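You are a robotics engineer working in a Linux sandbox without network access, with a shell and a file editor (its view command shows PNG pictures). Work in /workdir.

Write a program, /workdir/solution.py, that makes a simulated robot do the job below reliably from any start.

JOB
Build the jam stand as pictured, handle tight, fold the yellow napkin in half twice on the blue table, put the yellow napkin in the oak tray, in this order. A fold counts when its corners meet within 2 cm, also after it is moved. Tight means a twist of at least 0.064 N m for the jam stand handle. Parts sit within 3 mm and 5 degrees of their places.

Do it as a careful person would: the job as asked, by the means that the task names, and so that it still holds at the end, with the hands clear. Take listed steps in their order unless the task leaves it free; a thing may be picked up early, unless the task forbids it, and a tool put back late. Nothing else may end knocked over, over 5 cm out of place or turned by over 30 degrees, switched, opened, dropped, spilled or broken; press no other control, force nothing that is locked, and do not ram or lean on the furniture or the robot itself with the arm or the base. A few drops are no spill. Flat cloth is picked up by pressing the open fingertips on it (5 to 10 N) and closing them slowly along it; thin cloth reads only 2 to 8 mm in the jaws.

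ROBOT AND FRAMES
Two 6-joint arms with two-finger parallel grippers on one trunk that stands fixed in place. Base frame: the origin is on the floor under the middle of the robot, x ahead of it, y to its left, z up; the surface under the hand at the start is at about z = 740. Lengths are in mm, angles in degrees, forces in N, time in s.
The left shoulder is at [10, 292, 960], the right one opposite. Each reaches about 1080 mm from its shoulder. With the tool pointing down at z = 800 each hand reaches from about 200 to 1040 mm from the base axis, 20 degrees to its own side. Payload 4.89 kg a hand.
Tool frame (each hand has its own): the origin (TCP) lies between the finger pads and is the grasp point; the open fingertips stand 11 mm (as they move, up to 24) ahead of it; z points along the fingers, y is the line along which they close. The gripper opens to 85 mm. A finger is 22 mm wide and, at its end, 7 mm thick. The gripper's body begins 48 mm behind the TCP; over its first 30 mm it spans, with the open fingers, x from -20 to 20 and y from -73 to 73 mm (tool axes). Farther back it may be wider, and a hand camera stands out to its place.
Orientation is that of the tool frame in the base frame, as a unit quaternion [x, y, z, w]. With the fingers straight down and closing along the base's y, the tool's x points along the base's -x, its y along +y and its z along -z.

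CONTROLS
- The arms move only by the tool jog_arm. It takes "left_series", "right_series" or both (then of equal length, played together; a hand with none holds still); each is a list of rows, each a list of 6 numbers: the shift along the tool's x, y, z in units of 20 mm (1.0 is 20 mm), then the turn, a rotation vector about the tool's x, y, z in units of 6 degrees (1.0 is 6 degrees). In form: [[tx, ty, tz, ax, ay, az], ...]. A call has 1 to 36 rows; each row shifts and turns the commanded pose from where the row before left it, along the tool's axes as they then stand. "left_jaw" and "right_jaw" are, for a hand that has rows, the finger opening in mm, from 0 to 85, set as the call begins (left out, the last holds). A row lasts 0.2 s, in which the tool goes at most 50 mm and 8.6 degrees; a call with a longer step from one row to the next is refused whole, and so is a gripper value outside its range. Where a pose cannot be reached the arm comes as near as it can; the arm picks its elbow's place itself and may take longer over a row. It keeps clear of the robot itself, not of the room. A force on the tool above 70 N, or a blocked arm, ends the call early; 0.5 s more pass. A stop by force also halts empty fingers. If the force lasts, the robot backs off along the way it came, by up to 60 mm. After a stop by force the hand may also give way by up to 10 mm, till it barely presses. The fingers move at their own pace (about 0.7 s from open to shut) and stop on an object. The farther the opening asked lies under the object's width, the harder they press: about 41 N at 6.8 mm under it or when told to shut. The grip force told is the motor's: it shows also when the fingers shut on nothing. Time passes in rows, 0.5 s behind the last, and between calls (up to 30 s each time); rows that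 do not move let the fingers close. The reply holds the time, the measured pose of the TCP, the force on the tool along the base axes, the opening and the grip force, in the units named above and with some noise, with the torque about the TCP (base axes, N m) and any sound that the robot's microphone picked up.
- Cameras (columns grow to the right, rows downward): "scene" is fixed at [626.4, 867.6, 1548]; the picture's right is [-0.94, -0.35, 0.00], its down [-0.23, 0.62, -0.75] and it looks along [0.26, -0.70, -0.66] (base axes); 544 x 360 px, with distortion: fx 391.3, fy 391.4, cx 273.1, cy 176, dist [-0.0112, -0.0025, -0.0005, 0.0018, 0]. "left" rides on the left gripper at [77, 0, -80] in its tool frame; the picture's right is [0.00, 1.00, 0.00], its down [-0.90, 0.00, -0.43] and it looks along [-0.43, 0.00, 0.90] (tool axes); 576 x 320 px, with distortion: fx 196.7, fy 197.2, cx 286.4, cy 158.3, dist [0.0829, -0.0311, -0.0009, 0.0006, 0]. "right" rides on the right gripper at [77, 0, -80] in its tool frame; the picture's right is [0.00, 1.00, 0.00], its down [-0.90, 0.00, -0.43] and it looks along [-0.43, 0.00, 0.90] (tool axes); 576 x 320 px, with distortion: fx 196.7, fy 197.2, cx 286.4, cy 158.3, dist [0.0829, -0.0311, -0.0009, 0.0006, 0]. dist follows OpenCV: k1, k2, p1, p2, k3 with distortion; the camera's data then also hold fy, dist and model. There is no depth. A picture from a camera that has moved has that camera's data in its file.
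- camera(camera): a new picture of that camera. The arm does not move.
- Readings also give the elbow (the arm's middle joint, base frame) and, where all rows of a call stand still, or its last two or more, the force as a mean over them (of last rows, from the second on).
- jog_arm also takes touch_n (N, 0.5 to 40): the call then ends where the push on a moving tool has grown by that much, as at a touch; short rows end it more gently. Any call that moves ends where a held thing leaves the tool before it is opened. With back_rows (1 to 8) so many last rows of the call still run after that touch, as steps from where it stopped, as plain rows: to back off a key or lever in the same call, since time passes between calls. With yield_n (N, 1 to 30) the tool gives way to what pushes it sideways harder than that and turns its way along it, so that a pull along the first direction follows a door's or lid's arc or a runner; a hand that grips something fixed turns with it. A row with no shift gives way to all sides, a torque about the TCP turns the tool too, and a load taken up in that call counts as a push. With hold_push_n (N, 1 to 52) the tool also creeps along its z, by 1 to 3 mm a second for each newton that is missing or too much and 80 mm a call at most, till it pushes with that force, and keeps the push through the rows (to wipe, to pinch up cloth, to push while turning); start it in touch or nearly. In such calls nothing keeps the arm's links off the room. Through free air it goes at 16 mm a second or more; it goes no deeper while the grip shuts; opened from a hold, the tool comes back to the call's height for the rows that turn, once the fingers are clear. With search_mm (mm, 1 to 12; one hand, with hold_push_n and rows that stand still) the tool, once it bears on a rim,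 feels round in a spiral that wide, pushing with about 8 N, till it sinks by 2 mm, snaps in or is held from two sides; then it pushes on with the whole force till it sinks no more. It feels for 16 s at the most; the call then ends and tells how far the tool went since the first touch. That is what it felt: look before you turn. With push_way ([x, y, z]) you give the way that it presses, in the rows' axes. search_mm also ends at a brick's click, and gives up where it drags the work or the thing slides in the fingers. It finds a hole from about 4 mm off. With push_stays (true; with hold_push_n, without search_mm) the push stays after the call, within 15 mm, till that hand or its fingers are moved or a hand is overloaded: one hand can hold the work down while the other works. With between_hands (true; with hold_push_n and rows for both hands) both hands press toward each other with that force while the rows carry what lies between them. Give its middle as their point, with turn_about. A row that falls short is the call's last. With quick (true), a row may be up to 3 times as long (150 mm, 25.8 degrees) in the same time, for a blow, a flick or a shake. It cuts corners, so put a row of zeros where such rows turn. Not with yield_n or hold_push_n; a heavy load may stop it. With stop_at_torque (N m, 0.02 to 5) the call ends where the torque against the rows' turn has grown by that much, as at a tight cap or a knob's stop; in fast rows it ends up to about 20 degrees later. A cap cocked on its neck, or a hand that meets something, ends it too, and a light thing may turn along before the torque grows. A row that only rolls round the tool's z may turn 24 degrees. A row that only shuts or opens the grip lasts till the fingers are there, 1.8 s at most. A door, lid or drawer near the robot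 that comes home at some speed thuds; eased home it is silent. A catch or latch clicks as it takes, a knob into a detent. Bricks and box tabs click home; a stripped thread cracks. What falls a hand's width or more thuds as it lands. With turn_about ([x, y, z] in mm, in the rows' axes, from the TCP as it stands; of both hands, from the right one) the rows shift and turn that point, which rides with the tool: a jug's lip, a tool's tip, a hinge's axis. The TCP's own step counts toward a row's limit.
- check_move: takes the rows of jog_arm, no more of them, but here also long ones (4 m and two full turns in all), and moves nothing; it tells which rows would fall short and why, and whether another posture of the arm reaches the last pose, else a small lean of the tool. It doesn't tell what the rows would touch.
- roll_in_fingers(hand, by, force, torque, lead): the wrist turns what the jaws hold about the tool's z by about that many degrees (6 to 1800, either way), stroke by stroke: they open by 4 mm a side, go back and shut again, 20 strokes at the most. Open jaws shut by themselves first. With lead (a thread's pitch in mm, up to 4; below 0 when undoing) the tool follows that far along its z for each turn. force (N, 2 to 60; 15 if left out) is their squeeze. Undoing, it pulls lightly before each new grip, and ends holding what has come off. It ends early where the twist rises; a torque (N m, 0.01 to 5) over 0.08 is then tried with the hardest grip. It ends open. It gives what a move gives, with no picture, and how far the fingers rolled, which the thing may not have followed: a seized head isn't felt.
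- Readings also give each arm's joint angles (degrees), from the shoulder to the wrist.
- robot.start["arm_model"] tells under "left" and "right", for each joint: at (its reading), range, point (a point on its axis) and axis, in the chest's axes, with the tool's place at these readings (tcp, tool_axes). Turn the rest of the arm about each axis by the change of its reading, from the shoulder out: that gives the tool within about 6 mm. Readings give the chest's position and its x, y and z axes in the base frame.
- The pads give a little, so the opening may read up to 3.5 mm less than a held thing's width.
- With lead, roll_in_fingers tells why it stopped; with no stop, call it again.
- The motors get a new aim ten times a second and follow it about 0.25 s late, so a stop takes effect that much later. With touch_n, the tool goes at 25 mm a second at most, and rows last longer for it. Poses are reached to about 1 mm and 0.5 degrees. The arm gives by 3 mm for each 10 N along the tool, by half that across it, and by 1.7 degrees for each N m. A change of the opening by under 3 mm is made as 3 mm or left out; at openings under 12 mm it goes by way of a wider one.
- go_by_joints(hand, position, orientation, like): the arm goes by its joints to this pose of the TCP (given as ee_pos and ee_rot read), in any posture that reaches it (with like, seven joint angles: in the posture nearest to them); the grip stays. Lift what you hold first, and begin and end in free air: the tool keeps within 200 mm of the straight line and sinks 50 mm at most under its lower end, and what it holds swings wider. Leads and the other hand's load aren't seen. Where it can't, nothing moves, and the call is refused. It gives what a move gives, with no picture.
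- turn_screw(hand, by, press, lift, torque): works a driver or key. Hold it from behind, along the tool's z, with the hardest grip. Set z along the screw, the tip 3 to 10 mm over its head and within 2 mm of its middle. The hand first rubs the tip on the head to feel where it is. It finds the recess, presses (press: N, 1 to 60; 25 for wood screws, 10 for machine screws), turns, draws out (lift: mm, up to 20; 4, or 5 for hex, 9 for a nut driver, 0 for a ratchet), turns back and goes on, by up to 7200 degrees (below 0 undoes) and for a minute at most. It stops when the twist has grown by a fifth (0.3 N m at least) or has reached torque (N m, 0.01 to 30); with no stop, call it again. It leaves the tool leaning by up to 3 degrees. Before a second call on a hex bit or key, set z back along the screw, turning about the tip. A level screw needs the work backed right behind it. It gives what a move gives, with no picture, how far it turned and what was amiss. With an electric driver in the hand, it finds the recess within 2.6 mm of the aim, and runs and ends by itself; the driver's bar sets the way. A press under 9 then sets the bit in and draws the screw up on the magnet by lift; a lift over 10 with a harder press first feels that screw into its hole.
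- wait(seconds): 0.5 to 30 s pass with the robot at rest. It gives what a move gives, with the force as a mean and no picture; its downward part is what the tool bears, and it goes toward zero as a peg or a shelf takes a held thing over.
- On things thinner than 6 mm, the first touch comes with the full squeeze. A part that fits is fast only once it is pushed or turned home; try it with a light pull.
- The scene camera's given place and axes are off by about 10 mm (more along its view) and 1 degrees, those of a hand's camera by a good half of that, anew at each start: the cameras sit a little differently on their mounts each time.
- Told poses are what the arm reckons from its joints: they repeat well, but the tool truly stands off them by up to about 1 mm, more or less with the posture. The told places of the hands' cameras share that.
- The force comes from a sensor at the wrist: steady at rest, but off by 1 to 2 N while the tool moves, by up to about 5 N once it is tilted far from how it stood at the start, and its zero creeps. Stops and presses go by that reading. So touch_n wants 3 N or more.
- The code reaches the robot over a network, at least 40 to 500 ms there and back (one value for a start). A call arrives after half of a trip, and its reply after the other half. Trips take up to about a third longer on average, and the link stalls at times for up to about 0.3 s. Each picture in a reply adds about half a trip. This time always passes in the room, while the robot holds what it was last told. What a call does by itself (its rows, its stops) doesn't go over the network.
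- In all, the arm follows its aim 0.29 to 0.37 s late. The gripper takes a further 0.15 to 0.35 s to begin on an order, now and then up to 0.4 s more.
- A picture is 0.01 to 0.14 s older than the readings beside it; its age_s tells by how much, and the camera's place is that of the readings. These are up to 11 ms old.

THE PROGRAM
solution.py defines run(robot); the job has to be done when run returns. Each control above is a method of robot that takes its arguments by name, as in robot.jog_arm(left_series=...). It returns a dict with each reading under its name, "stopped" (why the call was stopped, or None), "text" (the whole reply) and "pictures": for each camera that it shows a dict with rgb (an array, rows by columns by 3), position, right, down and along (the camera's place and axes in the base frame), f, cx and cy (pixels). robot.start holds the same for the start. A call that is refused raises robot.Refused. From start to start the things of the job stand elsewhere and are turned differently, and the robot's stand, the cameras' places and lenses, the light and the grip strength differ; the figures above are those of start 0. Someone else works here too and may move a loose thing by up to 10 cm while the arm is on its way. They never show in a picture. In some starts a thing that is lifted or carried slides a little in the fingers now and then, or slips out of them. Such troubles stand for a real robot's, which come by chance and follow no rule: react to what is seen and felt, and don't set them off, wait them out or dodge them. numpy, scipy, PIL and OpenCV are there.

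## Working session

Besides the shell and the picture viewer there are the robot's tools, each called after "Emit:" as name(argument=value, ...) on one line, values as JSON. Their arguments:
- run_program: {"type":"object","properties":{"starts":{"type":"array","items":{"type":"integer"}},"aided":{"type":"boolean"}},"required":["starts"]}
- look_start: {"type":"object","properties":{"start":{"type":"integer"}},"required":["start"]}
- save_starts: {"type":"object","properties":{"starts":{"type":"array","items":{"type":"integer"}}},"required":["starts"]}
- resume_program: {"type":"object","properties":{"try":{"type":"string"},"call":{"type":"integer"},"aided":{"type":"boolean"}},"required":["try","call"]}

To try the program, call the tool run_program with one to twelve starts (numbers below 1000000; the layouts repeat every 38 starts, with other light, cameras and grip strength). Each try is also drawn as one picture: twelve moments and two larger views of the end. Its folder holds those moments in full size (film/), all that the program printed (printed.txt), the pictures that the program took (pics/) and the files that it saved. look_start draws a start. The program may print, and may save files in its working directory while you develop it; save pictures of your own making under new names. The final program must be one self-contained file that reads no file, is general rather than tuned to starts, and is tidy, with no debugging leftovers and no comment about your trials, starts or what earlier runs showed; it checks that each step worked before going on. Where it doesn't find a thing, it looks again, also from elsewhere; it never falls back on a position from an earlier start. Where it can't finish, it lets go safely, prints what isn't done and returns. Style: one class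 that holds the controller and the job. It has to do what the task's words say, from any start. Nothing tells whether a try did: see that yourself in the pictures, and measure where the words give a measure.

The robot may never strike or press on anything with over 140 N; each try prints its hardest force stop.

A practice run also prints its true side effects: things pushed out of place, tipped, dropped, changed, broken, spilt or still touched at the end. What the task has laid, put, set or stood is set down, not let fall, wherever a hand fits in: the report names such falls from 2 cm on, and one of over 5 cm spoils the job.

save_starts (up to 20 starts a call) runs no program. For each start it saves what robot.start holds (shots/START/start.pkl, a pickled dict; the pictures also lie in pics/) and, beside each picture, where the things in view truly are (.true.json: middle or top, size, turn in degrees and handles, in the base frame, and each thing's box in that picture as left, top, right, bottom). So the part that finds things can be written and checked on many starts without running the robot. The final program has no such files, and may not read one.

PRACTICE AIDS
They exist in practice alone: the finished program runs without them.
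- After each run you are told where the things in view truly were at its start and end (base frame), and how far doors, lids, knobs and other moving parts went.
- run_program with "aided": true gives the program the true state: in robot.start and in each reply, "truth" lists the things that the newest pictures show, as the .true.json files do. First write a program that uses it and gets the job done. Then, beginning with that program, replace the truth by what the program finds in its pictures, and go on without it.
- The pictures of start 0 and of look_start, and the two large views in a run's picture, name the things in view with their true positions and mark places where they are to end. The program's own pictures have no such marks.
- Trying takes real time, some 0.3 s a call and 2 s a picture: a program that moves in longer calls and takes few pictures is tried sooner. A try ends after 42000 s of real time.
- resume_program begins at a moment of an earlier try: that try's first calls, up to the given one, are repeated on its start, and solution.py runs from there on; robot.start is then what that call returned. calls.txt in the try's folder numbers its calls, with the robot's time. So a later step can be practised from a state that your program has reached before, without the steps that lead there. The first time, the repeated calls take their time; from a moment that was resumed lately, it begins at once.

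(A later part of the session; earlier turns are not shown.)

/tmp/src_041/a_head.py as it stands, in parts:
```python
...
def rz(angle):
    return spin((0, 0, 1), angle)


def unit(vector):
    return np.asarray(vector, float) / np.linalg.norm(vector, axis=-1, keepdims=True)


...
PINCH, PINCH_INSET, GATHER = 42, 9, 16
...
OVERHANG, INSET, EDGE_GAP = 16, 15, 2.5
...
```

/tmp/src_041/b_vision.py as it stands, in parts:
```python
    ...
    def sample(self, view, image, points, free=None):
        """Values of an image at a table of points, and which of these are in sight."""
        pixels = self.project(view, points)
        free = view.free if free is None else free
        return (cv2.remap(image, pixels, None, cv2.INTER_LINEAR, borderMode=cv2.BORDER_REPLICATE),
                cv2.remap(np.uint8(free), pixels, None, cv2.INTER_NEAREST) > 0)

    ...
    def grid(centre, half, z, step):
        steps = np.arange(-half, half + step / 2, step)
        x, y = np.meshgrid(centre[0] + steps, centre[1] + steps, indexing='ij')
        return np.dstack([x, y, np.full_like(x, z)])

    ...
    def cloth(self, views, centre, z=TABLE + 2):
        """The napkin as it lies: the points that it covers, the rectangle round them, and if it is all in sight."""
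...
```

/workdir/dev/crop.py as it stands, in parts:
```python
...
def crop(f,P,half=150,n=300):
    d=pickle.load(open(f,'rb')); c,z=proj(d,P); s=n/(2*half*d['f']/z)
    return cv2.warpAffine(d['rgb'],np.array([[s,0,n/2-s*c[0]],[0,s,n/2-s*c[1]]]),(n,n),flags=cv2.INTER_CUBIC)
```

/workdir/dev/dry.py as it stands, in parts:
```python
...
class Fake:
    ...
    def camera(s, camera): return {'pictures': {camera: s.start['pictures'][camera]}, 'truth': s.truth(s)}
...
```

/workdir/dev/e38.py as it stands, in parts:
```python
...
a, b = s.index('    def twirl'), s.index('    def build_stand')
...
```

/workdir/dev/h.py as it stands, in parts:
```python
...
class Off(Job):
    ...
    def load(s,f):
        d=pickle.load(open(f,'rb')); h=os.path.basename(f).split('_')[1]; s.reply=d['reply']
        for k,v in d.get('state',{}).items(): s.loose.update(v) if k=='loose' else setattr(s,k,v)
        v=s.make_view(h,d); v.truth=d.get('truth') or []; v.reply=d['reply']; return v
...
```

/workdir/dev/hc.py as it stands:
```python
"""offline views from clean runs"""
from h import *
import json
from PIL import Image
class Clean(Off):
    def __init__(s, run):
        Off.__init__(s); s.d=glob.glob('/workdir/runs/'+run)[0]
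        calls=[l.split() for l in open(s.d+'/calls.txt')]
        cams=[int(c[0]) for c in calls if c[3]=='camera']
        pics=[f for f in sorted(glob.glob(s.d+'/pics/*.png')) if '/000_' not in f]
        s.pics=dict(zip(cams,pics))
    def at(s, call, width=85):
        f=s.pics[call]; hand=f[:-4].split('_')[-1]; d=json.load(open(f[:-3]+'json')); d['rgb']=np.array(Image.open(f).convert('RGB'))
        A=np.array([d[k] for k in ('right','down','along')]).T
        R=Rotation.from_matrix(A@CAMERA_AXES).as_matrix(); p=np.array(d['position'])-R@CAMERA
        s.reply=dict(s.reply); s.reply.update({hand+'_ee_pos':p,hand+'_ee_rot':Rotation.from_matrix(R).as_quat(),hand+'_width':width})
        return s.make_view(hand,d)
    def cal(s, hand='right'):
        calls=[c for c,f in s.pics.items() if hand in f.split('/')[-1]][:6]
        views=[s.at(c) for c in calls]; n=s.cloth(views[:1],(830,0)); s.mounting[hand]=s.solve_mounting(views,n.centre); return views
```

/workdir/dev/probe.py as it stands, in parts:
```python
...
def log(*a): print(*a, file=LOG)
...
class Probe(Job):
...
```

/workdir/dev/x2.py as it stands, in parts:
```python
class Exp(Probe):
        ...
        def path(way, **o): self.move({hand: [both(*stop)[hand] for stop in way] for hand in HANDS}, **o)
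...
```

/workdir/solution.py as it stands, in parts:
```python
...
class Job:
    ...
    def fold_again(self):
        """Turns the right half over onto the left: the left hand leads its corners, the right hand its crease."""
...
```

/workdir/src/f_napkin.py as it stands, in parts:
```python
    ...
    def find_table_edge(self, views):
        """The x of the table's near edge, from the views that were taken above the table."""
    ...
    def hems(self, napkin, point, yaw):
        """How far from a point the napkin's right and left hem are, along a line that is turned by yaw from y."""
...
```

View /tmp/a.png

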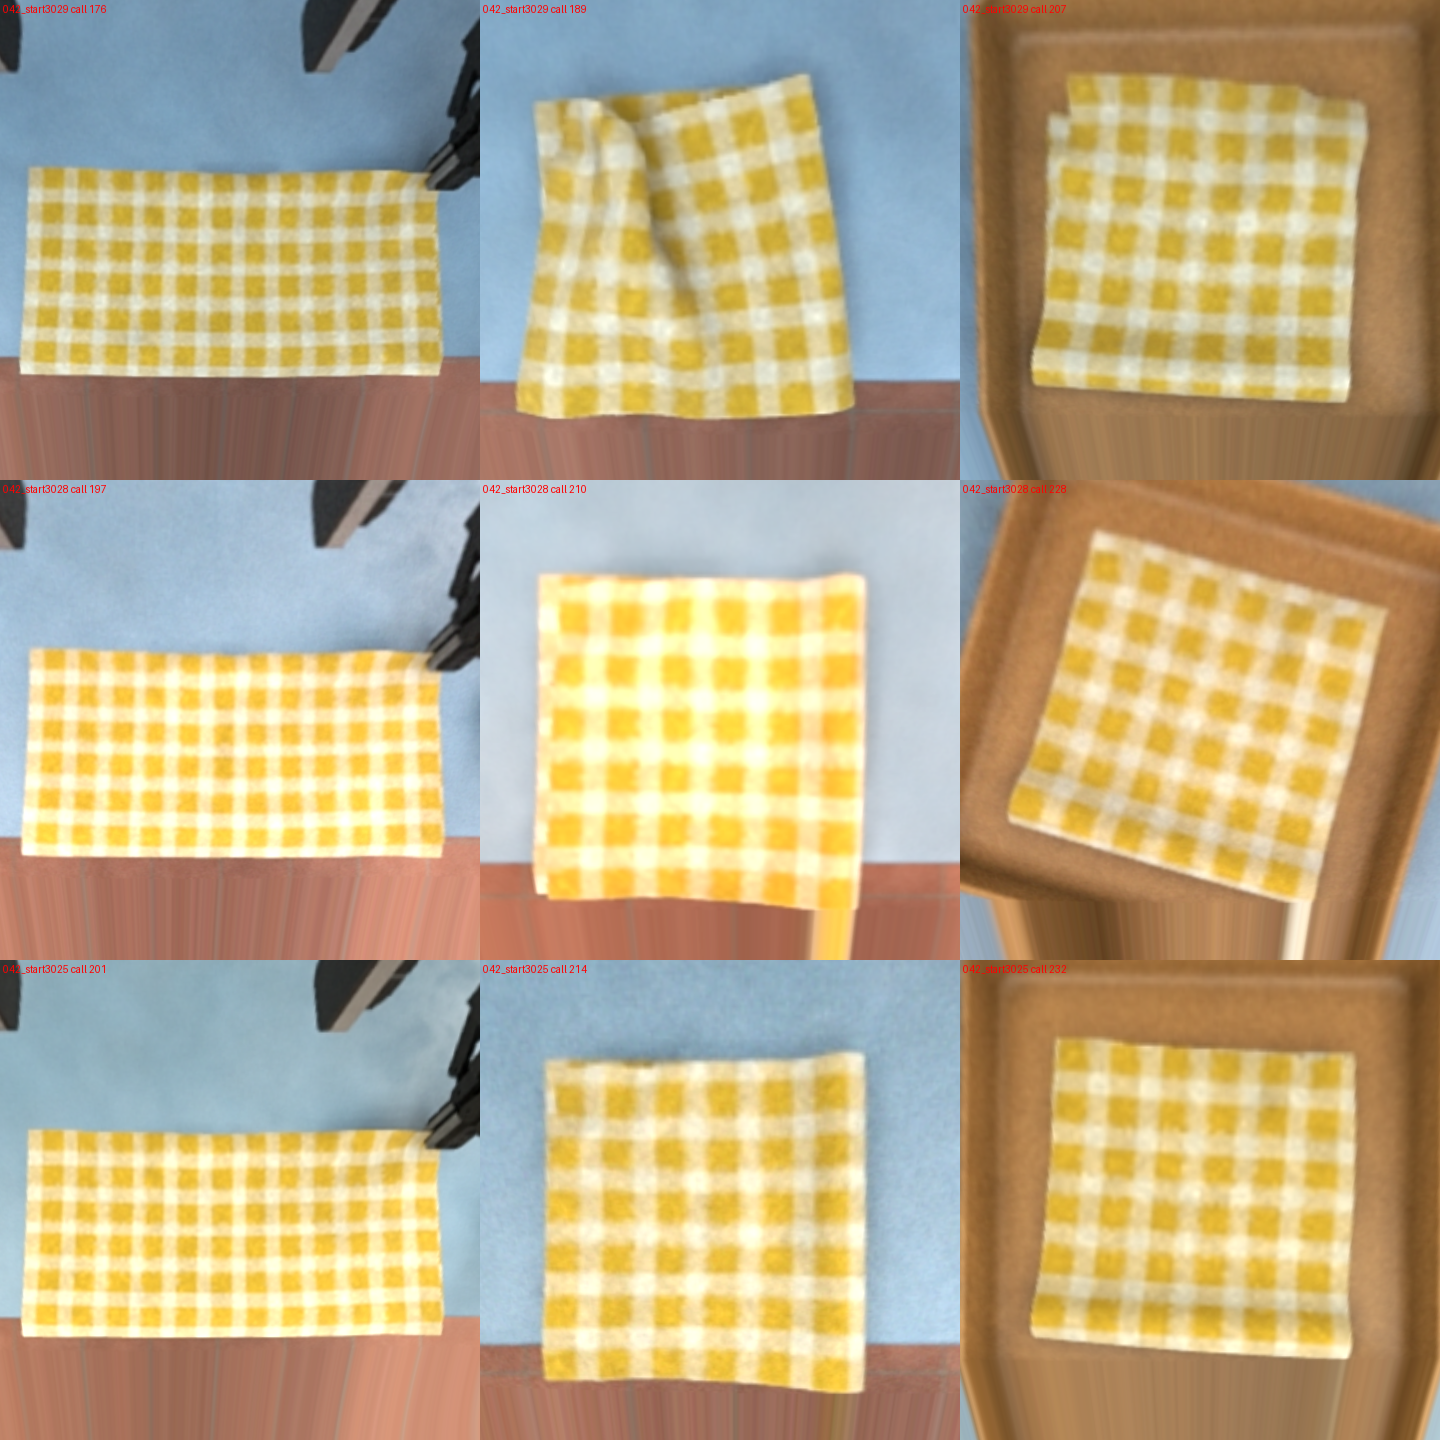

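```bash
cd /workdir; cat dev/x5.py | head -70; echo ------; cat dev/xs2.sh; echo -----; cat dev/x7.py | head -60; ls runs/042_start3029/film; ls -la --time-style=full-iso runs | tail -30 | awk '{print $7,$9}' | tr '\n' ' '
```

```text
class Exp(Probe):
    def move(self, ways, *a, **k):
        if len(ways) == 2 and len(ways['left']) == 16:
            for n in range(0, 16, 4):
                Probe.move(self, {h: w[n:n+4] for h, w in ways.items()}, *a, **k)
                if n in (4, 12): self.look('right')
            return
        return Probe.move(self, ways, *a, **k)
def run(robot):
    d = pickle.load(open('/workdir/runs/023_start20/p051_right_look_at_napkin-fold_again.pkl','rb'))
    d40 = pickle.load(open('/workdir/runs/023_start20/p040_left_look_at_napkin-fold_once.pkl','rb'))
    class R:
        start = dict(pickle.load(open('/workdir/shots/20/start.pkl','rb')), **{k: v for k, v in robot.start.items()})
        def __getattr__(s, k): return getattr(robot, k)
    j = Exp(R())
    for k, v in d['state'].items(): setattr(j, k, v)
    keep = j.reply; j.reply = d40['reply']; j.napkin = j.cloth([j.make_view('left', d40)], (683, 85)); j.reply = keep
    j.crest = np.array([[749.2, -134.4], [749.2, 184.3]])
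    try:
        j.fold_again()
    except j.Hitch as e: log(e)
------
for d in $(ls -d runs/$1_* | sort -t t -k3 -n); do echo "${d#*start} $(grep VAR $d/log.txt | cut -c5- | tr -d "' ") $(grep GOT $d/log.txt | sed 's/np.float64//g' | tr -d '()' | cut -c5-) $(grep NAP $d/log.txt | tail -1 | cut -c18-120)"; done
-----
import os
from PIL import Image
VARS = [dict(h=88, tilt=0), dict(h=68, tilt=40), dict(h=85, tilt=40)]
class Exp(Probe):
    shots = 0
    def build_stand(self):
        self.calibrate('right')
    def snap(self):
        self.shots += 1
        Image.fromarray(self.robot.camera(camera='right')['pictures']['right']['rgb']).save('s_%02d_right.png' % self.shots); self.calls += 1
    def pick(self, key):
        for k in range(99):
            try: os.mkdir('/workdir/ctr/%s_%d' % (key, k)); return k
            except FileExistsError: pass
            except OSError: return int(self.reply['time_s'] * 10)
    def lay_in_tray(self):
        y = self.hems(self.napkin, (self.table_edge + 16, 0), 0)[1] - 2 - INSET
        R = self.aim['left'][1]
        tray = self.find_tray()
        V = SimpleNamespace(**VARS[self.pick(int(tray[1] > 418)) % len(VARS)]); log('VAR', ','.join(map(str, vars(V).values())))
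        self.go('left', (530, y, 820), R, jaw=50)
        self.take_at_edge(y, R, 2.3)
        raised, start = ry(-45) @ rz(90) @ DOWN, np.array([self.table_edge, y, TABLE])
        self.move({'left': [self.by_tips(start + (-6, 4, 28), raised),
                            self.by_tips(start + (45, 55, 66), rz(-30) @ raised)]}, step=15)
        tray = self.find_tray()
        corner, way_in, yaw = shifted(tray, (68, 58, 5))[:3], rz(45 + tray[3])[:, 0], tray[3]
        turns = [ry(-lean) @ rz(yaw) @ DOWN for lean in range(0, 45, 2)]
        R = next((R for R in turns if self.reaches('left', corner + 32 * UP, R, 38)), turns[-1])
        p0, R0 = self.aim['left']; p1, R1 = self.by_tips(corner - 170 * way_in + V.h * UP, rz(yaw) @ rx(-V.tilt) @ DOWN if V.tilt else R)
        S = Slerp([0, 1], Rotation.from_matrix([R0, R1]))
        for k in (0.45, 0.72, 1):
            p = p0 + (p1 - p0) * k; p[2] = p0[2] + (p1[2] - p0[2]) * min(k / 0.45, 1) if not V.tilt else p[2]
            self.go('left', p, S(k).as_matrix(), step=15); self.snap()
        self.move({'left': [self.by_tips(corner - back * way_in + height * UP, R)
                            for back, height in ((90, 30), (0, 8))]}, step=15)
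        self.snap()
        self.go('left', *self.by_tips(corner + 11 * UP, R, 14), jaw=14)
        self.stay(['left'], rows=2)
        self.move({'left': [self.by_tips(corner + shift - 30 * R[:, 2], R, 20)
                            for shift in (11 * UP + 8 * way_in, 90 * UP)]}, step=15)
        self.move({'right': self.park('right')})
        self.napkin = self.look_at_napkin('left', tray, TABLE + 8)
def run(robot):
    j = Exp(robot)
    try: j.do()
    except Exception: log('FAILED', traceback.format_exc()); print(traceback.format_exc()[-300:])
    log('END', j.reply['time_s'])
00_0s.png
01_24s.png
02_51s.png
03_68s.png
04_88s.png
05_188s.png
06_224s.png
07_268s.png
08_315s.png
09_376s.png
10_447s.png
11_496s.png
14:50:24.700506966 040_start43 14:51:28.336504108 040_start47 14:54:23.000496265 040_start5 14:51:06.048505109 040_start81 14:51:02.952505248 040_start85 14:52:18.348501863 040_start9 18:28:49.555918442 041_start3012 18:27:27.127922144 041_start3013 18:29:07.927917617 041_start3014 18:29:29.983916626 041_start3015 18:27:29.279922047 041_start3016 18:26:42.599924143 041_start3017 18:21:08.075939166 041_start3018 18:27:55.275920880 041_start3019 18:27:06.703923061 041_start3020 18:26:27.483924822 041_start3021 18:28:17.431919885 041_start3022 18:26:23.559924998 041_start3023 19:34:14.143742193 042_start3024 19:34:14.843742162 042_start3025 19:33:23.515744467 042_start3026 19:28:56.179756472 042_start3027 19:35:05.495739887 042_start3028 19:28:13.199758403 042_start3029 19:24:44.767767763 042_start3030 19:31:11.007750417 042_start3031 19:02:02.403828945 042_start3032 19:26:24.563763281 042_start3033 19:33:59.695742842 042_start3034 19:27:33.335760193 042_start3035 
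```

```bash
cd /workdir/dev; cat > v50.py <<'E'
from hc import *
from PIL import ImageDraw
import pickle
ims=[]; S={}
for d in sorted(glob.glob('/workdir/runs/04[12]_*')):
    s=os.path.basename(d)
    if '3032' in s: continue
    j=Clean(s); j.cal('right'); views=j.cal('left')
    j.napkin=j.cloth(views,(740,60)); j.table_edge=j.find_table_edge(views)
    L=[c for c,f in j.pics.items() if 'left' in f.split('/')[-1]]; Rr=[c for c,f in j.pics.items() if 'right' in f.split('/')[-1]]
    c1=[c for c in L if c<Rr[-3]][-1]; c2=[c for c in Rr if c>c1][0]
    cl=[c for c in L if c+1 in Rr][-1]
    napkin=j.napkin; views=[j.at(cl),j.at(cl+1)]; n2=j.cloth(views,napkin.centre)
    centre,yaw=(n2.centre+napkin.centre)/2,napkin.yaw
    edge,hang=j.table_edge,napkin.size[0]/2-GATHER
    left,right=(j.hems(j.cloth([v],centre),centre,yaw)[side] for v,side in zip(views,(1,0)))
    (x,y,_),half=centre+(left+right)/2*rz(yaw)[:,1],(left-right)/2-PINCH_INSET
    crest=edge-OVERHANG+hang
    v=j.at(c1); n1=j.cloth([v],(edge+80,y+60)); r,l=j.hems(n1,(edge+16,0),0); r2,l2=j.hems(n1,(crest-20,0),0)
    n3=j.cloth([j.at(c2)],(edge+80,l-110))
    # true pinch of the right hand against the true napkin
    A,B,C,D=np.array([[637,177],[679,-172],[1034,-129],[991,221.]]); mid=(B+C)/2; u=unit(C-B); w=np.array([-u[1],u[0]])
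    pr=np.array([x,y])-half*rz(yaw)[:2,1]; pl=np.array([x,y])+half*rz(yaw)[:2,1]
    print(s[-4:],'edge %.1f hang %.1f half %.1f y %.1f | R along %.1f inset %.1f | L along %.1f inset %.1f | hems %.1f %.1f far %.1f | f1'%(edge,hang,half,y,(pr-mid)@u,(pr-mid)@w,(pl-(A+D)/2)@u,-(pl-(A+D)/2)@w,r,l,l2),n1.size.round(0),'f2',n3.size.round(0),'fill %.3f'%(len(n3.points)*2.25/n3.size.prod()))
    S[s]=dict(mounting=j.mounting,blue=j.blue,table_edge=j.table_edge,crest=np.array([[crest,y-half],[crest,y+half]]),napkin=n1,call=c1)
    pts=j.grid((crest-10,y-half+25),45,745,0.4)[::-1,::-1]
    im=Image.fromarray(np.uint8(np.clip(j.sample(v,v.rgb,np.ascontiguousarray(pts))[0]*1.2,0,255))).resize((225,225)); ImageDraw.Draw(im).text((3,3),s[-4:],fill=(255,0,0)); ims.append(np.array(im))
pickle.dump(S,open('f1.pkl','wb'))
while len(ims)%6: ims.append(ims[0]*0)
Image.fromarray(np.vstack([np.hstack(ims[i:i+6]) for i in range(0,len(ims),6)])).save('/tmp/a.png')
E
python v50.py
```

```text
3012 edge 600.5 hang 163.1 half 164.5 y 24.1 | R along 0.2 inset 11.2 | L along 1.5 inset 11.9 | hems -152.6 203.7 far 199.0 | f1 [161. 352.] f2 [161. 177.] fill 0.983
3013 edge 601.0 hang 162.7 half 163.4 y 23.7 | R along -0.5 inset 12.1 | L along 0.1 inset 13.1 | hems -155.9 200.3 far 198.7 | f1 [159. 354.] f2 [159. 177.] fill 0.990
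3014 edge 601.5 hang 162.4 half 164.7 y 23.4 | R along -0.3 inset 10.4 | L along -0.3 inset 12.1 | hems -153.2 203.0 far 196.9 | f1 [160. 352.] f2 [161. 178.] fill 0.983
3015 edge 602.0 hang 161.8 half 163.9 y 23.1 | R along 1.7 inset 10.8 | L along 1.9 inset 13.5 | hems -153.5 201.2 far 193.5 | f1 [158. 352.] f2 [157. 178.] fill 0.988
3016 edge 602.5 hang 162.5 half 164.0 y 24.3 | R along 1.2 inset 12.0 | L along 1.0 inset 12.1 | hems -152.2 202.4 far 197.8 | f1 [160. 351.] f2 [158. 178.] fill 0.993
3017 edge 601.5 hang 162.1 half 162.7 y 23.6 | R along -0.4 inset 12.7 | L along -0.4 inset 13.9 | hems -153.0 201.7 far 197.1 | f1 [160. 351.] f2 [163. 176.] fill 0.984
3018 edge 600.5 hang 162.5 half 164.1 y 23.7 | R along -1.1 inset 11.4 | L along -0.6 inset 12.4 | hems -154.5 201.8 far 197.1 | f1 [158. 351.] f2 [160. 176.] fill 1.001
3019 edge 601.0 hang 162.2 half 164.2 y 23.9 | R along 0.3 inset 11.6 | L along -0.6 inset 12.2 | hems -154.2 202.1 far 197.4 | f1 [158. 352.] f2 [158. 177.] fill 0.995
3020 edge 600.5 hang 162.0 half 163.5 y 23.6 | R along -0.7 inset 12.0 | L along -0.6 inset 13.0 | hems -153.0 201.7 far 197.1 | f1 [158. 351.] f2 [161. 178.] fill 0.980
3021 edge 601.5 hang 162.3 half 164.2 y 22.7 | R along -0.4 inset 10.3 | L along 0.8 inset 13.4 | hems -152.3 202.3 far 196.2 | f1 [160. 351.] f2 [160. 177.] fill 0.975
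3022 edge 601.5 hang 162.6 half 163.6 y 22.9 | R along 0.6 inset 11.0 | L along 0.9 inset 13.8 | hems -155.1 198.0 far 196.1 | f1 [158. 352.] f2 [158. 176.] fill 1.001
3023 edge 602.5 hang 163.4 half 163.0 y 23.4 | R along 1.0 inset 12.1 | L along 1.8 inset 14.1 | hems -154.7 201.5 far 196.9 | f1 [161. 352.] f2 [162. 178.] fill 0.985
3024 edge 601.0 hang 162.7 half 163.8 y 23.5 | R along -0.1 inset 11.6 | L along -0.6 inset 13.0 | hems -156.1 200.2 far 196.8 | f1 [160. 351.] f2 [157. 178.] fill 1.000
3025 edge 601.0 hang 162.0 half 163.7 y 24.0 | R along 0.1 inset 12.1 | L along -0.4 inset 12.5 | hems -152.6 202.1 far 197.4 | f1 [158. 351.] f2 [157. 176.] fill 0.993
3026 edge 601.5 hang 162.6 half 163.5 y 23.0 | R along 0.8 inset 11.3 | L along -0.2 inset 13.8 | hems -153.6 201.1 far 196.5 | f1 [160. 352.] f2 [159. 177.] fill 0.989
3027 edge 601.5 hang 162.5 half 164.7 y 23.9 | R along -0.2 inset 11.0 | L along -0.1 inset 11.6 | hems -152.7 203.6 far 200.4 | f1 [160. 352.] f2 [164. 179.] fill 0.978
3028 edge 600.8 hang 162.0 half 163.0 y 23.6 | R along 0.2 inset 12.4 | L along -0.3 inset 13.7 | hems -153.0 201.7 far 195.5 | f1 [158. 351.] f2 [158. 178.] fill 0.993
3029 edge 601.0 hang 162.6 half 163.7 y 22.9 | R along 0.1 inset 11.0 | L along 0.1 inset 13.8 | hems -152.3 204.0 far 197.8 | f1 [160. 352.] f2 [166. 178.] fill 0.907
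3030 edge 601.5 hang 161.6 half 163.9 y 23.9 | R along 0.3 inset 11.7 | L along -0.1 inset 12.5 | hems -154.2 200.5 far 198.8 | f1 [158. 352.] f2 [160. 176.] fill 0.987
3031 edge 600.5 hang 162.4 half 163.6 y 24.0 | R along 1.4 inset 12.1 | L along 0.3 inset 12.7 | hems -154.1 202.2 far 197.5 | f1 [160. 352.] f2 [159. 176.] fill 0.973
3033 edge 601.8 hang 162.5 half 162.9 y 23.4 | R along 0.5 inset 12.3 | L along -0.5 inset 14.0 | hems -154.7 201.5 far 196.9 | f1 [160. 353.] f2 [159. 178.] fill 0.987
3034 edge 600.5 hang 162.2 half 163.6 y 23.6 | R along 0.0 inset 11.7 | L along -0.5 inset 13.1 | hems -154.6 201.7 far 197.0 | f1 [158. 352.] f2 [161. 177.] fill 0.985
3035 edge 602.5 hang 162.8 half 163.4 y 23.2 | R along 1.2 inset 11.4 | L along 1.3 inset 13.8 | hems -153.4 202.9 far 198.2 | f1 [161. 354.] f2 [158. 178.] fill 0.989
```

View /tmp/a.png

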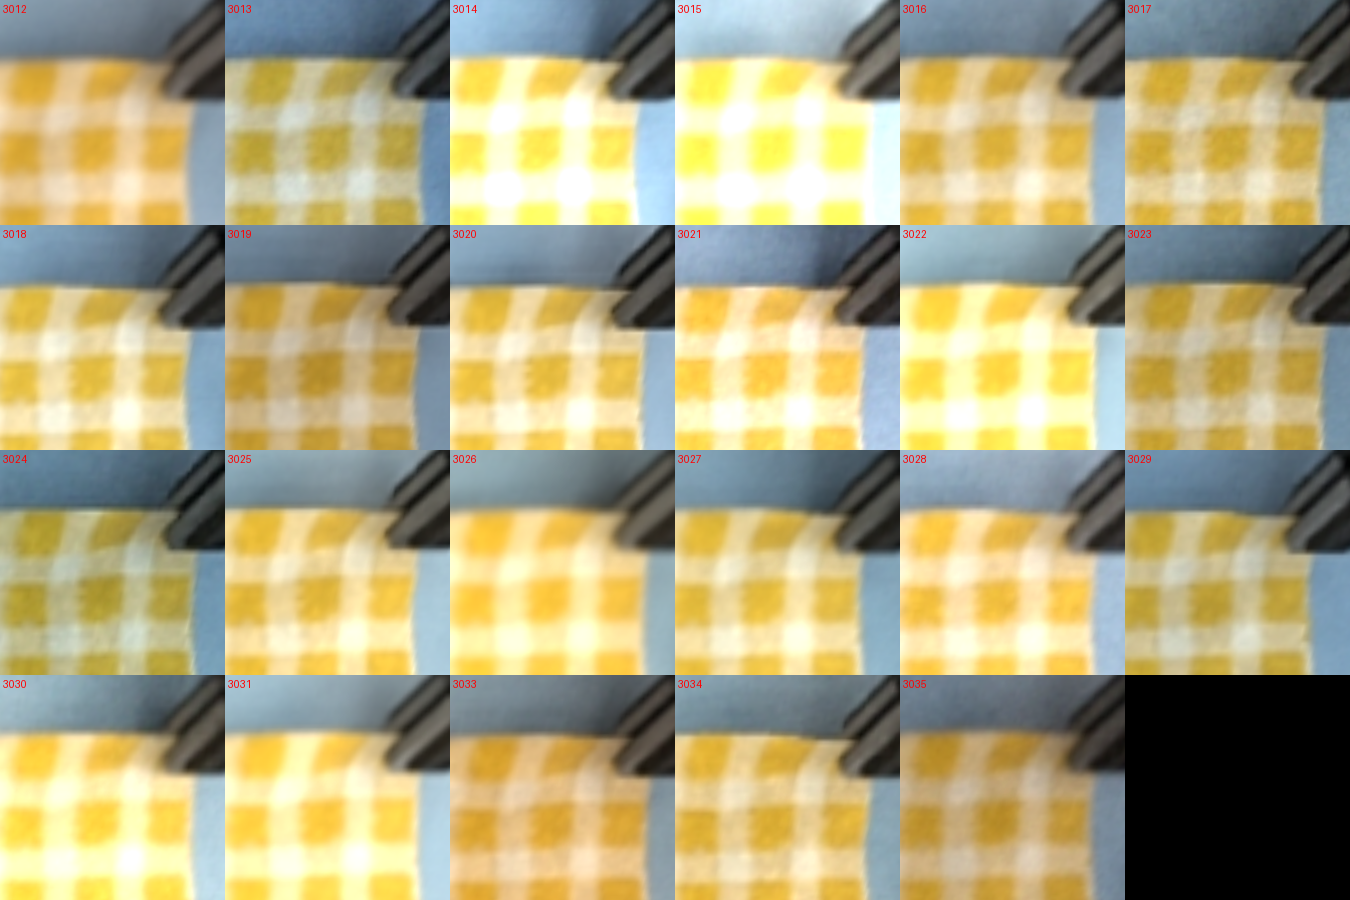

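```bash
cd /workdir; cat > dev/x8.py <<'E'
import json
from PIL import Image
V = SimpleNamespace(**json.load(open('/workdir/dev/var.json')))
class Exp(Probe):
    shots = 0
    def snap(self, *cams):
        self.shots += 1
        for c in cams:
            got = self.robot.camera(camera=c); self.calls += 1
            Image.fromarray(got['pictures'][c]['rgb']).save('s_%02d_%s.png' % (self.shots, c))
        for t in got.get('truth') or []:
            if t['name'] == 'yellow napkin': log('   NAP', np.array(t['own_corners']).astype(int).tolist(), t['top_z'])
    def move(self, ways, *a, **k):
        if len(ways) == 2 and len(ways['left']) == 16:
            for n, m in zip([0] + V.cuts, V.cuts + [16]):
                Probe.move(self, {h: w[n:m] for h, w in ways.items()}, *a, **k)
                self.snap('left', 'right', 'scene')
            self.after = True
            return
        if not getattr(self, 'after', False): return
        r = Probe.move(self, ways, *a, **k)
        if self.shots < len(V.cuts) + 3: self.snap('left', 'right', 'scene')
        return r
    def take_at_edge(self, *a): pass
def run(robot):
    S = pickle.load(open('/workdir/dev/f1.pkl', 'rb'))['042_start3029']
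    class R:
        start = dict(pickle.load(open('/workdir/shots/27/start.pkl','rb')), **{k: v for k, v in robot.start.items()})
        def __getattr__(s, k): return getattr(robot, k)
    j = Exp(R())
    for k, v in S.items(): setattr(j, k, v)
    log({k: v for k, v in robot.start.items() if k.startswith(('left', 'right'))})
    try: j.fold_again()
    except Exception: log('FAILED', traceback.format_exc()); print(traceback.format_exc()[-300:])
E
echo '{"cuts": []}' > dev/var.json
cat src/[a-y]_*.py dev/probe.py dev/x8.py > solution.py; python -m py_compile solution.py; ls shots/27
```

```text
pics
start.pkl
```

Emit:
resume_program(try="042_start3029", call=182, aided=true)

```text
start 3029: the program ran to its end; ended at 462 s after 16 calls; force stops 0; side effects: none; picture: runs/043_start3029/film.png
truly, at the start (base frame, mm): jam stand base middle [664.0, -319.0, 755.0], turned -91.0 degrees; marmalade pot middle [786.0, -247.0, 770.0], turned -85.0 degrees; jam pot lid middle [885.0, -192.0, 754.0], turned -109.0 degrees; raspberry jam pot middle [789.0, -335.0, 770.0], turned -77.0 degrees; jam pot lid middle [880.0, -304.0, 754.0], turned -95.0 degrees; jam spoon middle [826.0, -436.0, 804.0], turned -98.0 degrees; jam spoon middle [878.0, -443.0, 804.0], turned -98.0 degrees; jam stand handle middle [979.0, -317.0, 751.0], turned -148.0 degrees; yellow napkin middle [835.0, 25.0, 741.0], its own corners [[637.0, 177.0, 741.0], [679.0, -172.0, 741.0], [1034.0, -129.0, 741.0], [991.0, 221.0, 741.0]], 99% lying open; blue table top [960.0, 20.0, 740.0], turned -90.0 degrees; napkin tray top [932.0, 404.0, 745.0], turned -89.0 degrees; oak tray middle [932.0, 404.0, 757.0], turned -89.0 degrees; spoon block middle [852.0, -440.0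, 751.0], turned -98.0 degrees
truly, at the end (base frame, mm): jam stand base middle [664.0, -319.0, 755.0], turned -91.0 degrees; marmalade pot middle [666.0, -265.0, 783.0], turned -131.0 degrees; jam pot lid middle [664.0, -373.0, 821.0], turned -66.0 degrees; raspberry jam pot middle [664.0, -373.0, 783.0], turned -33.0 degrees; jam pot lid middle [666.0, -265.0, 821.0], turned -141.0 degrees; jam spoon middle [696.0, -319.0, 804.0], turned -91.0 degrees; jam spoon middle [632.0, -318.0, 804.0], turned -91.0 degrees; jam stand handle middle [664.0, -319.0, 820.0], turned -38.0 degrees; yellow napkin middle [670.0, 128.0, 744.0], its own corners [[581.0, 207.0, 737.0], [584.0, 209.0, 740.0], [583.0, 213.0, 741.0], [581.0, 204.0, 736.0]], 25% lying open; blue table top [960.0, 20.0, 740.0], turned -90.0 degrees; napkin tray top [932.0, 404.0, 745.0], turned -89.0 degrees; oak tray middle [932.0, 404.0, 757.0], turned -89.0 degrees
```

```bash
cd /workdir; cut -c1-260 runs/043_start3029/log.txt; cat > dev/v51.py <<'E'
import sys,glob,numpy as np
from PIL import Image
d=glob.glob('/workdir/runs/'+sys.argv[1])[0]; rows=[]
for f in sorted(glob.glob(d+'/s_*_left.png')):
    sc=Image.open(f.replace('left','scene')); w,h=sc.size
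    rows.append(np.hstack([np.array(Image.open(f)),np.array(Image.open(f.replace('left','right'))),np.array(sc.crop((130,60,330,220)).resize((400,320),Image.BICUBIC))]))
Image.fromarray(np.vstack(rows)).save('/tmp/a.png')
E
python dev/v51.py 043_*
```

```text
{'left_ee_pos': [575.7, -137.0, 751.5], 'left_ee_rot': [0.58, 0.579, 0.405, 0.406], 'left_force': [-0.3, 3.0, 0.0], 'left_mean force': [-0.05, 3.07, 0.19], 'left_torque': [-0.1, -0.02, -0.37], 'left_width': 2.1, 'left_gripper_force': 33.9, 'left_joint angles':
1 L 447.2 fold_again [576.4, 193.1, 763.2] F [-2.0, 2.0, -0.6] w 2.1 34.0  
1 R 447.2 fold_again [733.4, 181.2, 773.5] F [-0.5, -0.3, 1.0] w 2.1 21.9  
   NAP [[581, 207, 737], [584, 204, 760], [584, 213, 760], [581, 204, 736]] 765.0
5 L 449.7 fold_again [576.3, 193.0, 763.2] F [-2.08, 2.16, -0.45] w 14.0 0.1  
6 L 452.2 fold_again [526.9, 192.9, 822.8] F [-2.0, 2.9, -0.6] w 14.0 0.1  
   NAP [[581, 207, 738], [585, 207, 740], [585, 213, 740], [581, 204, 737]] 765.0
10 R 454.6 fold_again [733.4, 181.0, 773.4] F [-0.08, 0.11, 0.07] w 22.1 0.0  
11 R 457.5 fold_again [693.5, 121.2, 873.2] F [-0.3, 1.0, -0.6] w 22.1 0.2  
   NAP [[581, 207, 737], [584, 209, 740], [583, 213, 741], [581, 204, 736]] 766.0
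15 R 461.6 look_at_napkin<fold_again [731.6, 94.2, 953.8] F [-0.3, -0.3, -0.4] w 84.8 0.0  
16 LOOK right look_at_napkin<fold_again
   NAP spread 10 AD 3 BC 4 [[581, 207, 737], [584, 209, 740], [583, 213, 741], [581, 204, 736]] 766.0
   CLOTH (array([683.3, 126.8, 742. ]), np.float64(2.1), array([168.3, 174.5]), np.True_)
```

View /tmp/a.png

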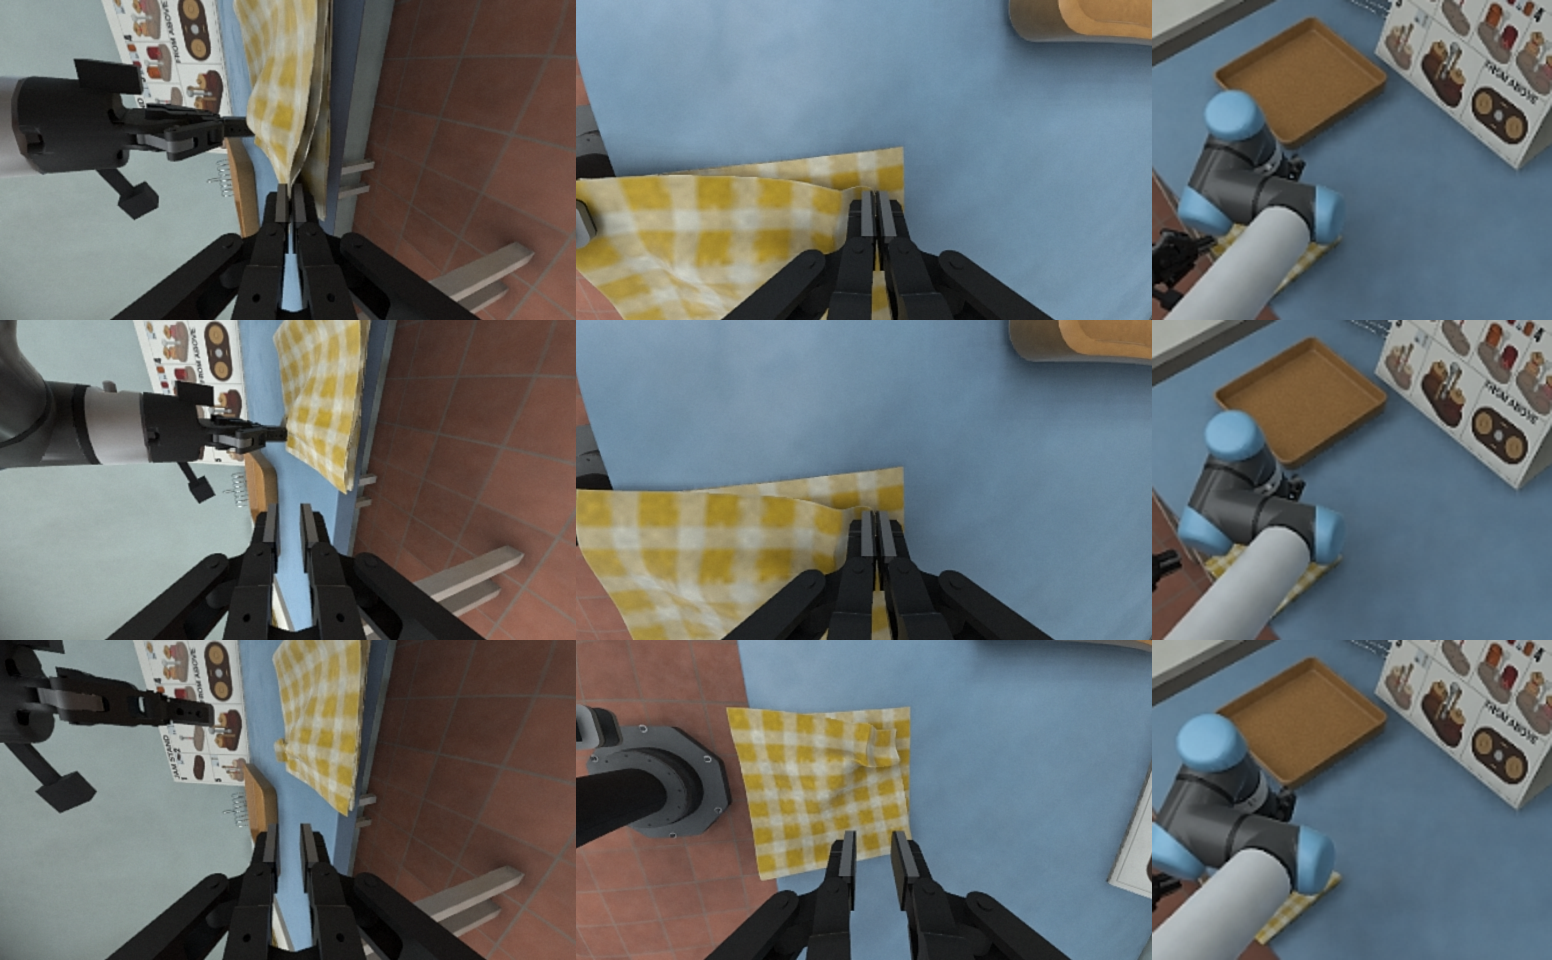

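```bash
cd /workdir; echo '{"cuts": [3, 6, 9, 11, 13]}' > dev/var.json
```

```text
(no output)
```

Emit:
resume_program(try="042_start3029", call=182, aided=true)

```text
start 3029: the program ran to its end; ended at 470 s after 36 calls; force stops 0; side effects: none; picture: runs/044_start3029/film.png
truly, at the start (base frame, mm): jam stand base middle [664.0, -319.0, 755.0], turned -91.0 degrees; marmalade pot middle [786.0, -247.0, 770.0], turned -85.0 degrees; jam pot lid middle [885.0, -192.0, 754.0], turned -109.0 degrees; raspberry jam pot middle [789.0, -335.0, 770.0], turned -77.0 degrees; jam pot lid middle [880.0, -304.0, 754.0], turned -95.0 degrees; jam spoon middle [826.0, -436.0, 804.0], turned -98.0 degrees; jam spoon middle [878.0, -443.0, 804.0], turned -98.0 degrees; jam stand handle middle [979.0, -317.0, 751.0], turned -148.0 degrees; yellow napkin middle [835.0, 25.0, 741.0], its own corners [[637.0, 177.0, 741.0], [679.0, -172.0, 741.0], [1034.0, -129.0, 741.0], [991.0, 221.0, 741.0]], 99% lying open; blue table top [960.0, 20.0, 740.0], turned -90.0 degrees; napkin tray top [932.0, 404.0, 745.0], turned -89.0 degrees; oak tray middle [932.0, 404.0, 757.0], turned -89.0 degrees; spoon block middle [852.0, -440.0, 751.0], turned -98.0 degrees
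truly, at the end (base frame, mm): jam stand base middle [664.0, -319.0, 755.0], turned -91.0 degrees; marmalade pot middle [666.0, -265.0, 783.0], turned -131.0 degrees; jam pot lid middle [664.0, -373.0, 821.0], turned -66.0 degrees; raspberry jam pot middle [664.0, -373.0, 783.0], turned -33.0 degrees; jam pot lid middle [666.0, -265.0, 821.0], turned -141.0 degrees; jam spoon middle [696.0, -319.0, 804.0], turned -91.0 degrees; jam spoon middle [632.0, -318.0, 804.0], turned -91.0 degrees; jam stand handle middle [664.0, -319.0, 820.0], turned -38.0 degrees; yellow napkin middle [671.0, 128.0, 744.0], its own corners [[581.0, 207.0, 738.0], [584.0, 207.0, 740.0], [582.0, 211.0, 740.0], [581.0, 204.0, 737.0]], 25% lying open; blue table top [960.0, 20.0, 740.0], turned -90.0 degrees; napkin tray top [932.0, 404.0, 745.0], turned -89.0 degrees; oak tray middle [932.0, 404.0, 757.0], turned -89.0 degrees
```

```bash
cd /workdir; tail -n +2 runs/044_start3029/log.txt | cut -c1-200; sed -i 's/Image.fromarray(np.vstack(rows))/Image.fromarray(np.vstack(rows[:6])[:,:1152])/' dev/v51.py; python dev/v51.py 044_*
```

```text
1 L 442.0 fold_again [575.4, -92.5, 821.4] F [-2.5, 3.3, -0.7] w 2.1 34.0  
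1 R 442.0 fold_again [731.7, -97.2, 849.7] F [0.7, 0.0, -0.4] w 2.1 21.8  
   NAP [[586, 207, 738], [586, -104, 826], [587, -107, 827], [585, 204, 737]] 839.0
5 L 444.8 fold_again [576.4, -24.3, 850.6] F [-0.7, 3.3, -0.4] w 2.1 34.1  
5 R 444.8 fold_again [721.2, -30.1, 880.8] F [-1.1, -0.6, -0.7] w 2.1 22.4  
   NAP [[584, 204, 738], [588, -29, 859], [590, -31, 863], [584, 202, 737]] 869.0
9 L 447.6 fold_again [577.9, 54.4, 840.4] F [-0.9, 3.6, -0.3] w 2.1 33.5  
9 R 447.6 fold_again [718.7, 45.3, 870.1] F [-1.7, 0.2, 0.2] w 2.1 21.9  
   NAP [[584, 204, 738], [590, 57, 849], [592, 58, 855], [584, 201, 737]] 858.0
13 L 450.0 fold_again [577.6, 104.1, 812.8] F [0.0, 2.4, -0.2] w 2.1 34.0  
13 R 450.0 fold_again [721.6, 94.6, 837.7] F [-2.4, 0.1, -0.4] w 2.1 21.8  
   NAP [[584, 204, 738], [588, 111, 819], [591, 114, 825], [584, 201, 737]] 826.0
17 L 452.3 fold_again [577.2, 148.3, 787.4] F [-2.1, 3.5, -0.3] w 2.1 33.5  
17 R 452.3 fold_again [725.1, 137.7, 807.7] F [-0.4, 0.3, -0.8] w 2.1 21.6  
   NAP [[584, 204, 738], [587, 158, 791], [589, 164, 795], [584, 201, 737]] 797.0
21 L 455.1 fold_again [577.8, 192.7, 762.7] F [-1.9, 2.6, 0.3] w 2.1 34.4  
21 R 455.1 fold_again [733.5, 180.8, 773.6] F [-0.8, 0.4, 0.7] w 2.1 22.3  
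   NAP [[581, 207, 737], [585, 204, 759], [586, 212, 760], [581, 204, 736]] 765.0
25 L 457.6 fold_again [577.9, 192.8, 762.6] F [-1.8, 2.89, 0.26] w 14.0 0.0  
26 L 460.1 fold_again [528.0, 193.0, 822.0] F [-1.9, 2.9, 0.4] w 14.0 0.0  
   NAP [[581, 207, 738], [585, 207, 741], [584, 212, 741], [581, 204, 737]] 764.0
30 R 462.5 fold_again [733.6, 180.8, 773.7] F [-0.82, 0.6, -0.12] w 22.1 0.0  
31 R 465.4 fold_again [693.2, 120.5, 872.7] F [-0.4, 0.5, -0.7] w 22.1 0.0  
   NAP [[581, 207, 738], [584, 207, 740], [582, 211, 740], [581, 204, 737]] 766.0
35 R 469.4 look_at_napkin<fold_again [731.4, 94.5, 954.0] F [-0.3, 0.3, -0.3] w 84.8 0.1  
36 LOOK right look_at_napkin<fold_again
   NAP spread 8 AD 3 BC 4 [[581, 207, 738], [584, 207, 740], [582, 211, 740], [581, 204, 737]] 766.0
   CLOTH (array([682.4, 126.9, 742. ]), np.float64(3.3), array([169.4, 174.4]), np.True_)
```

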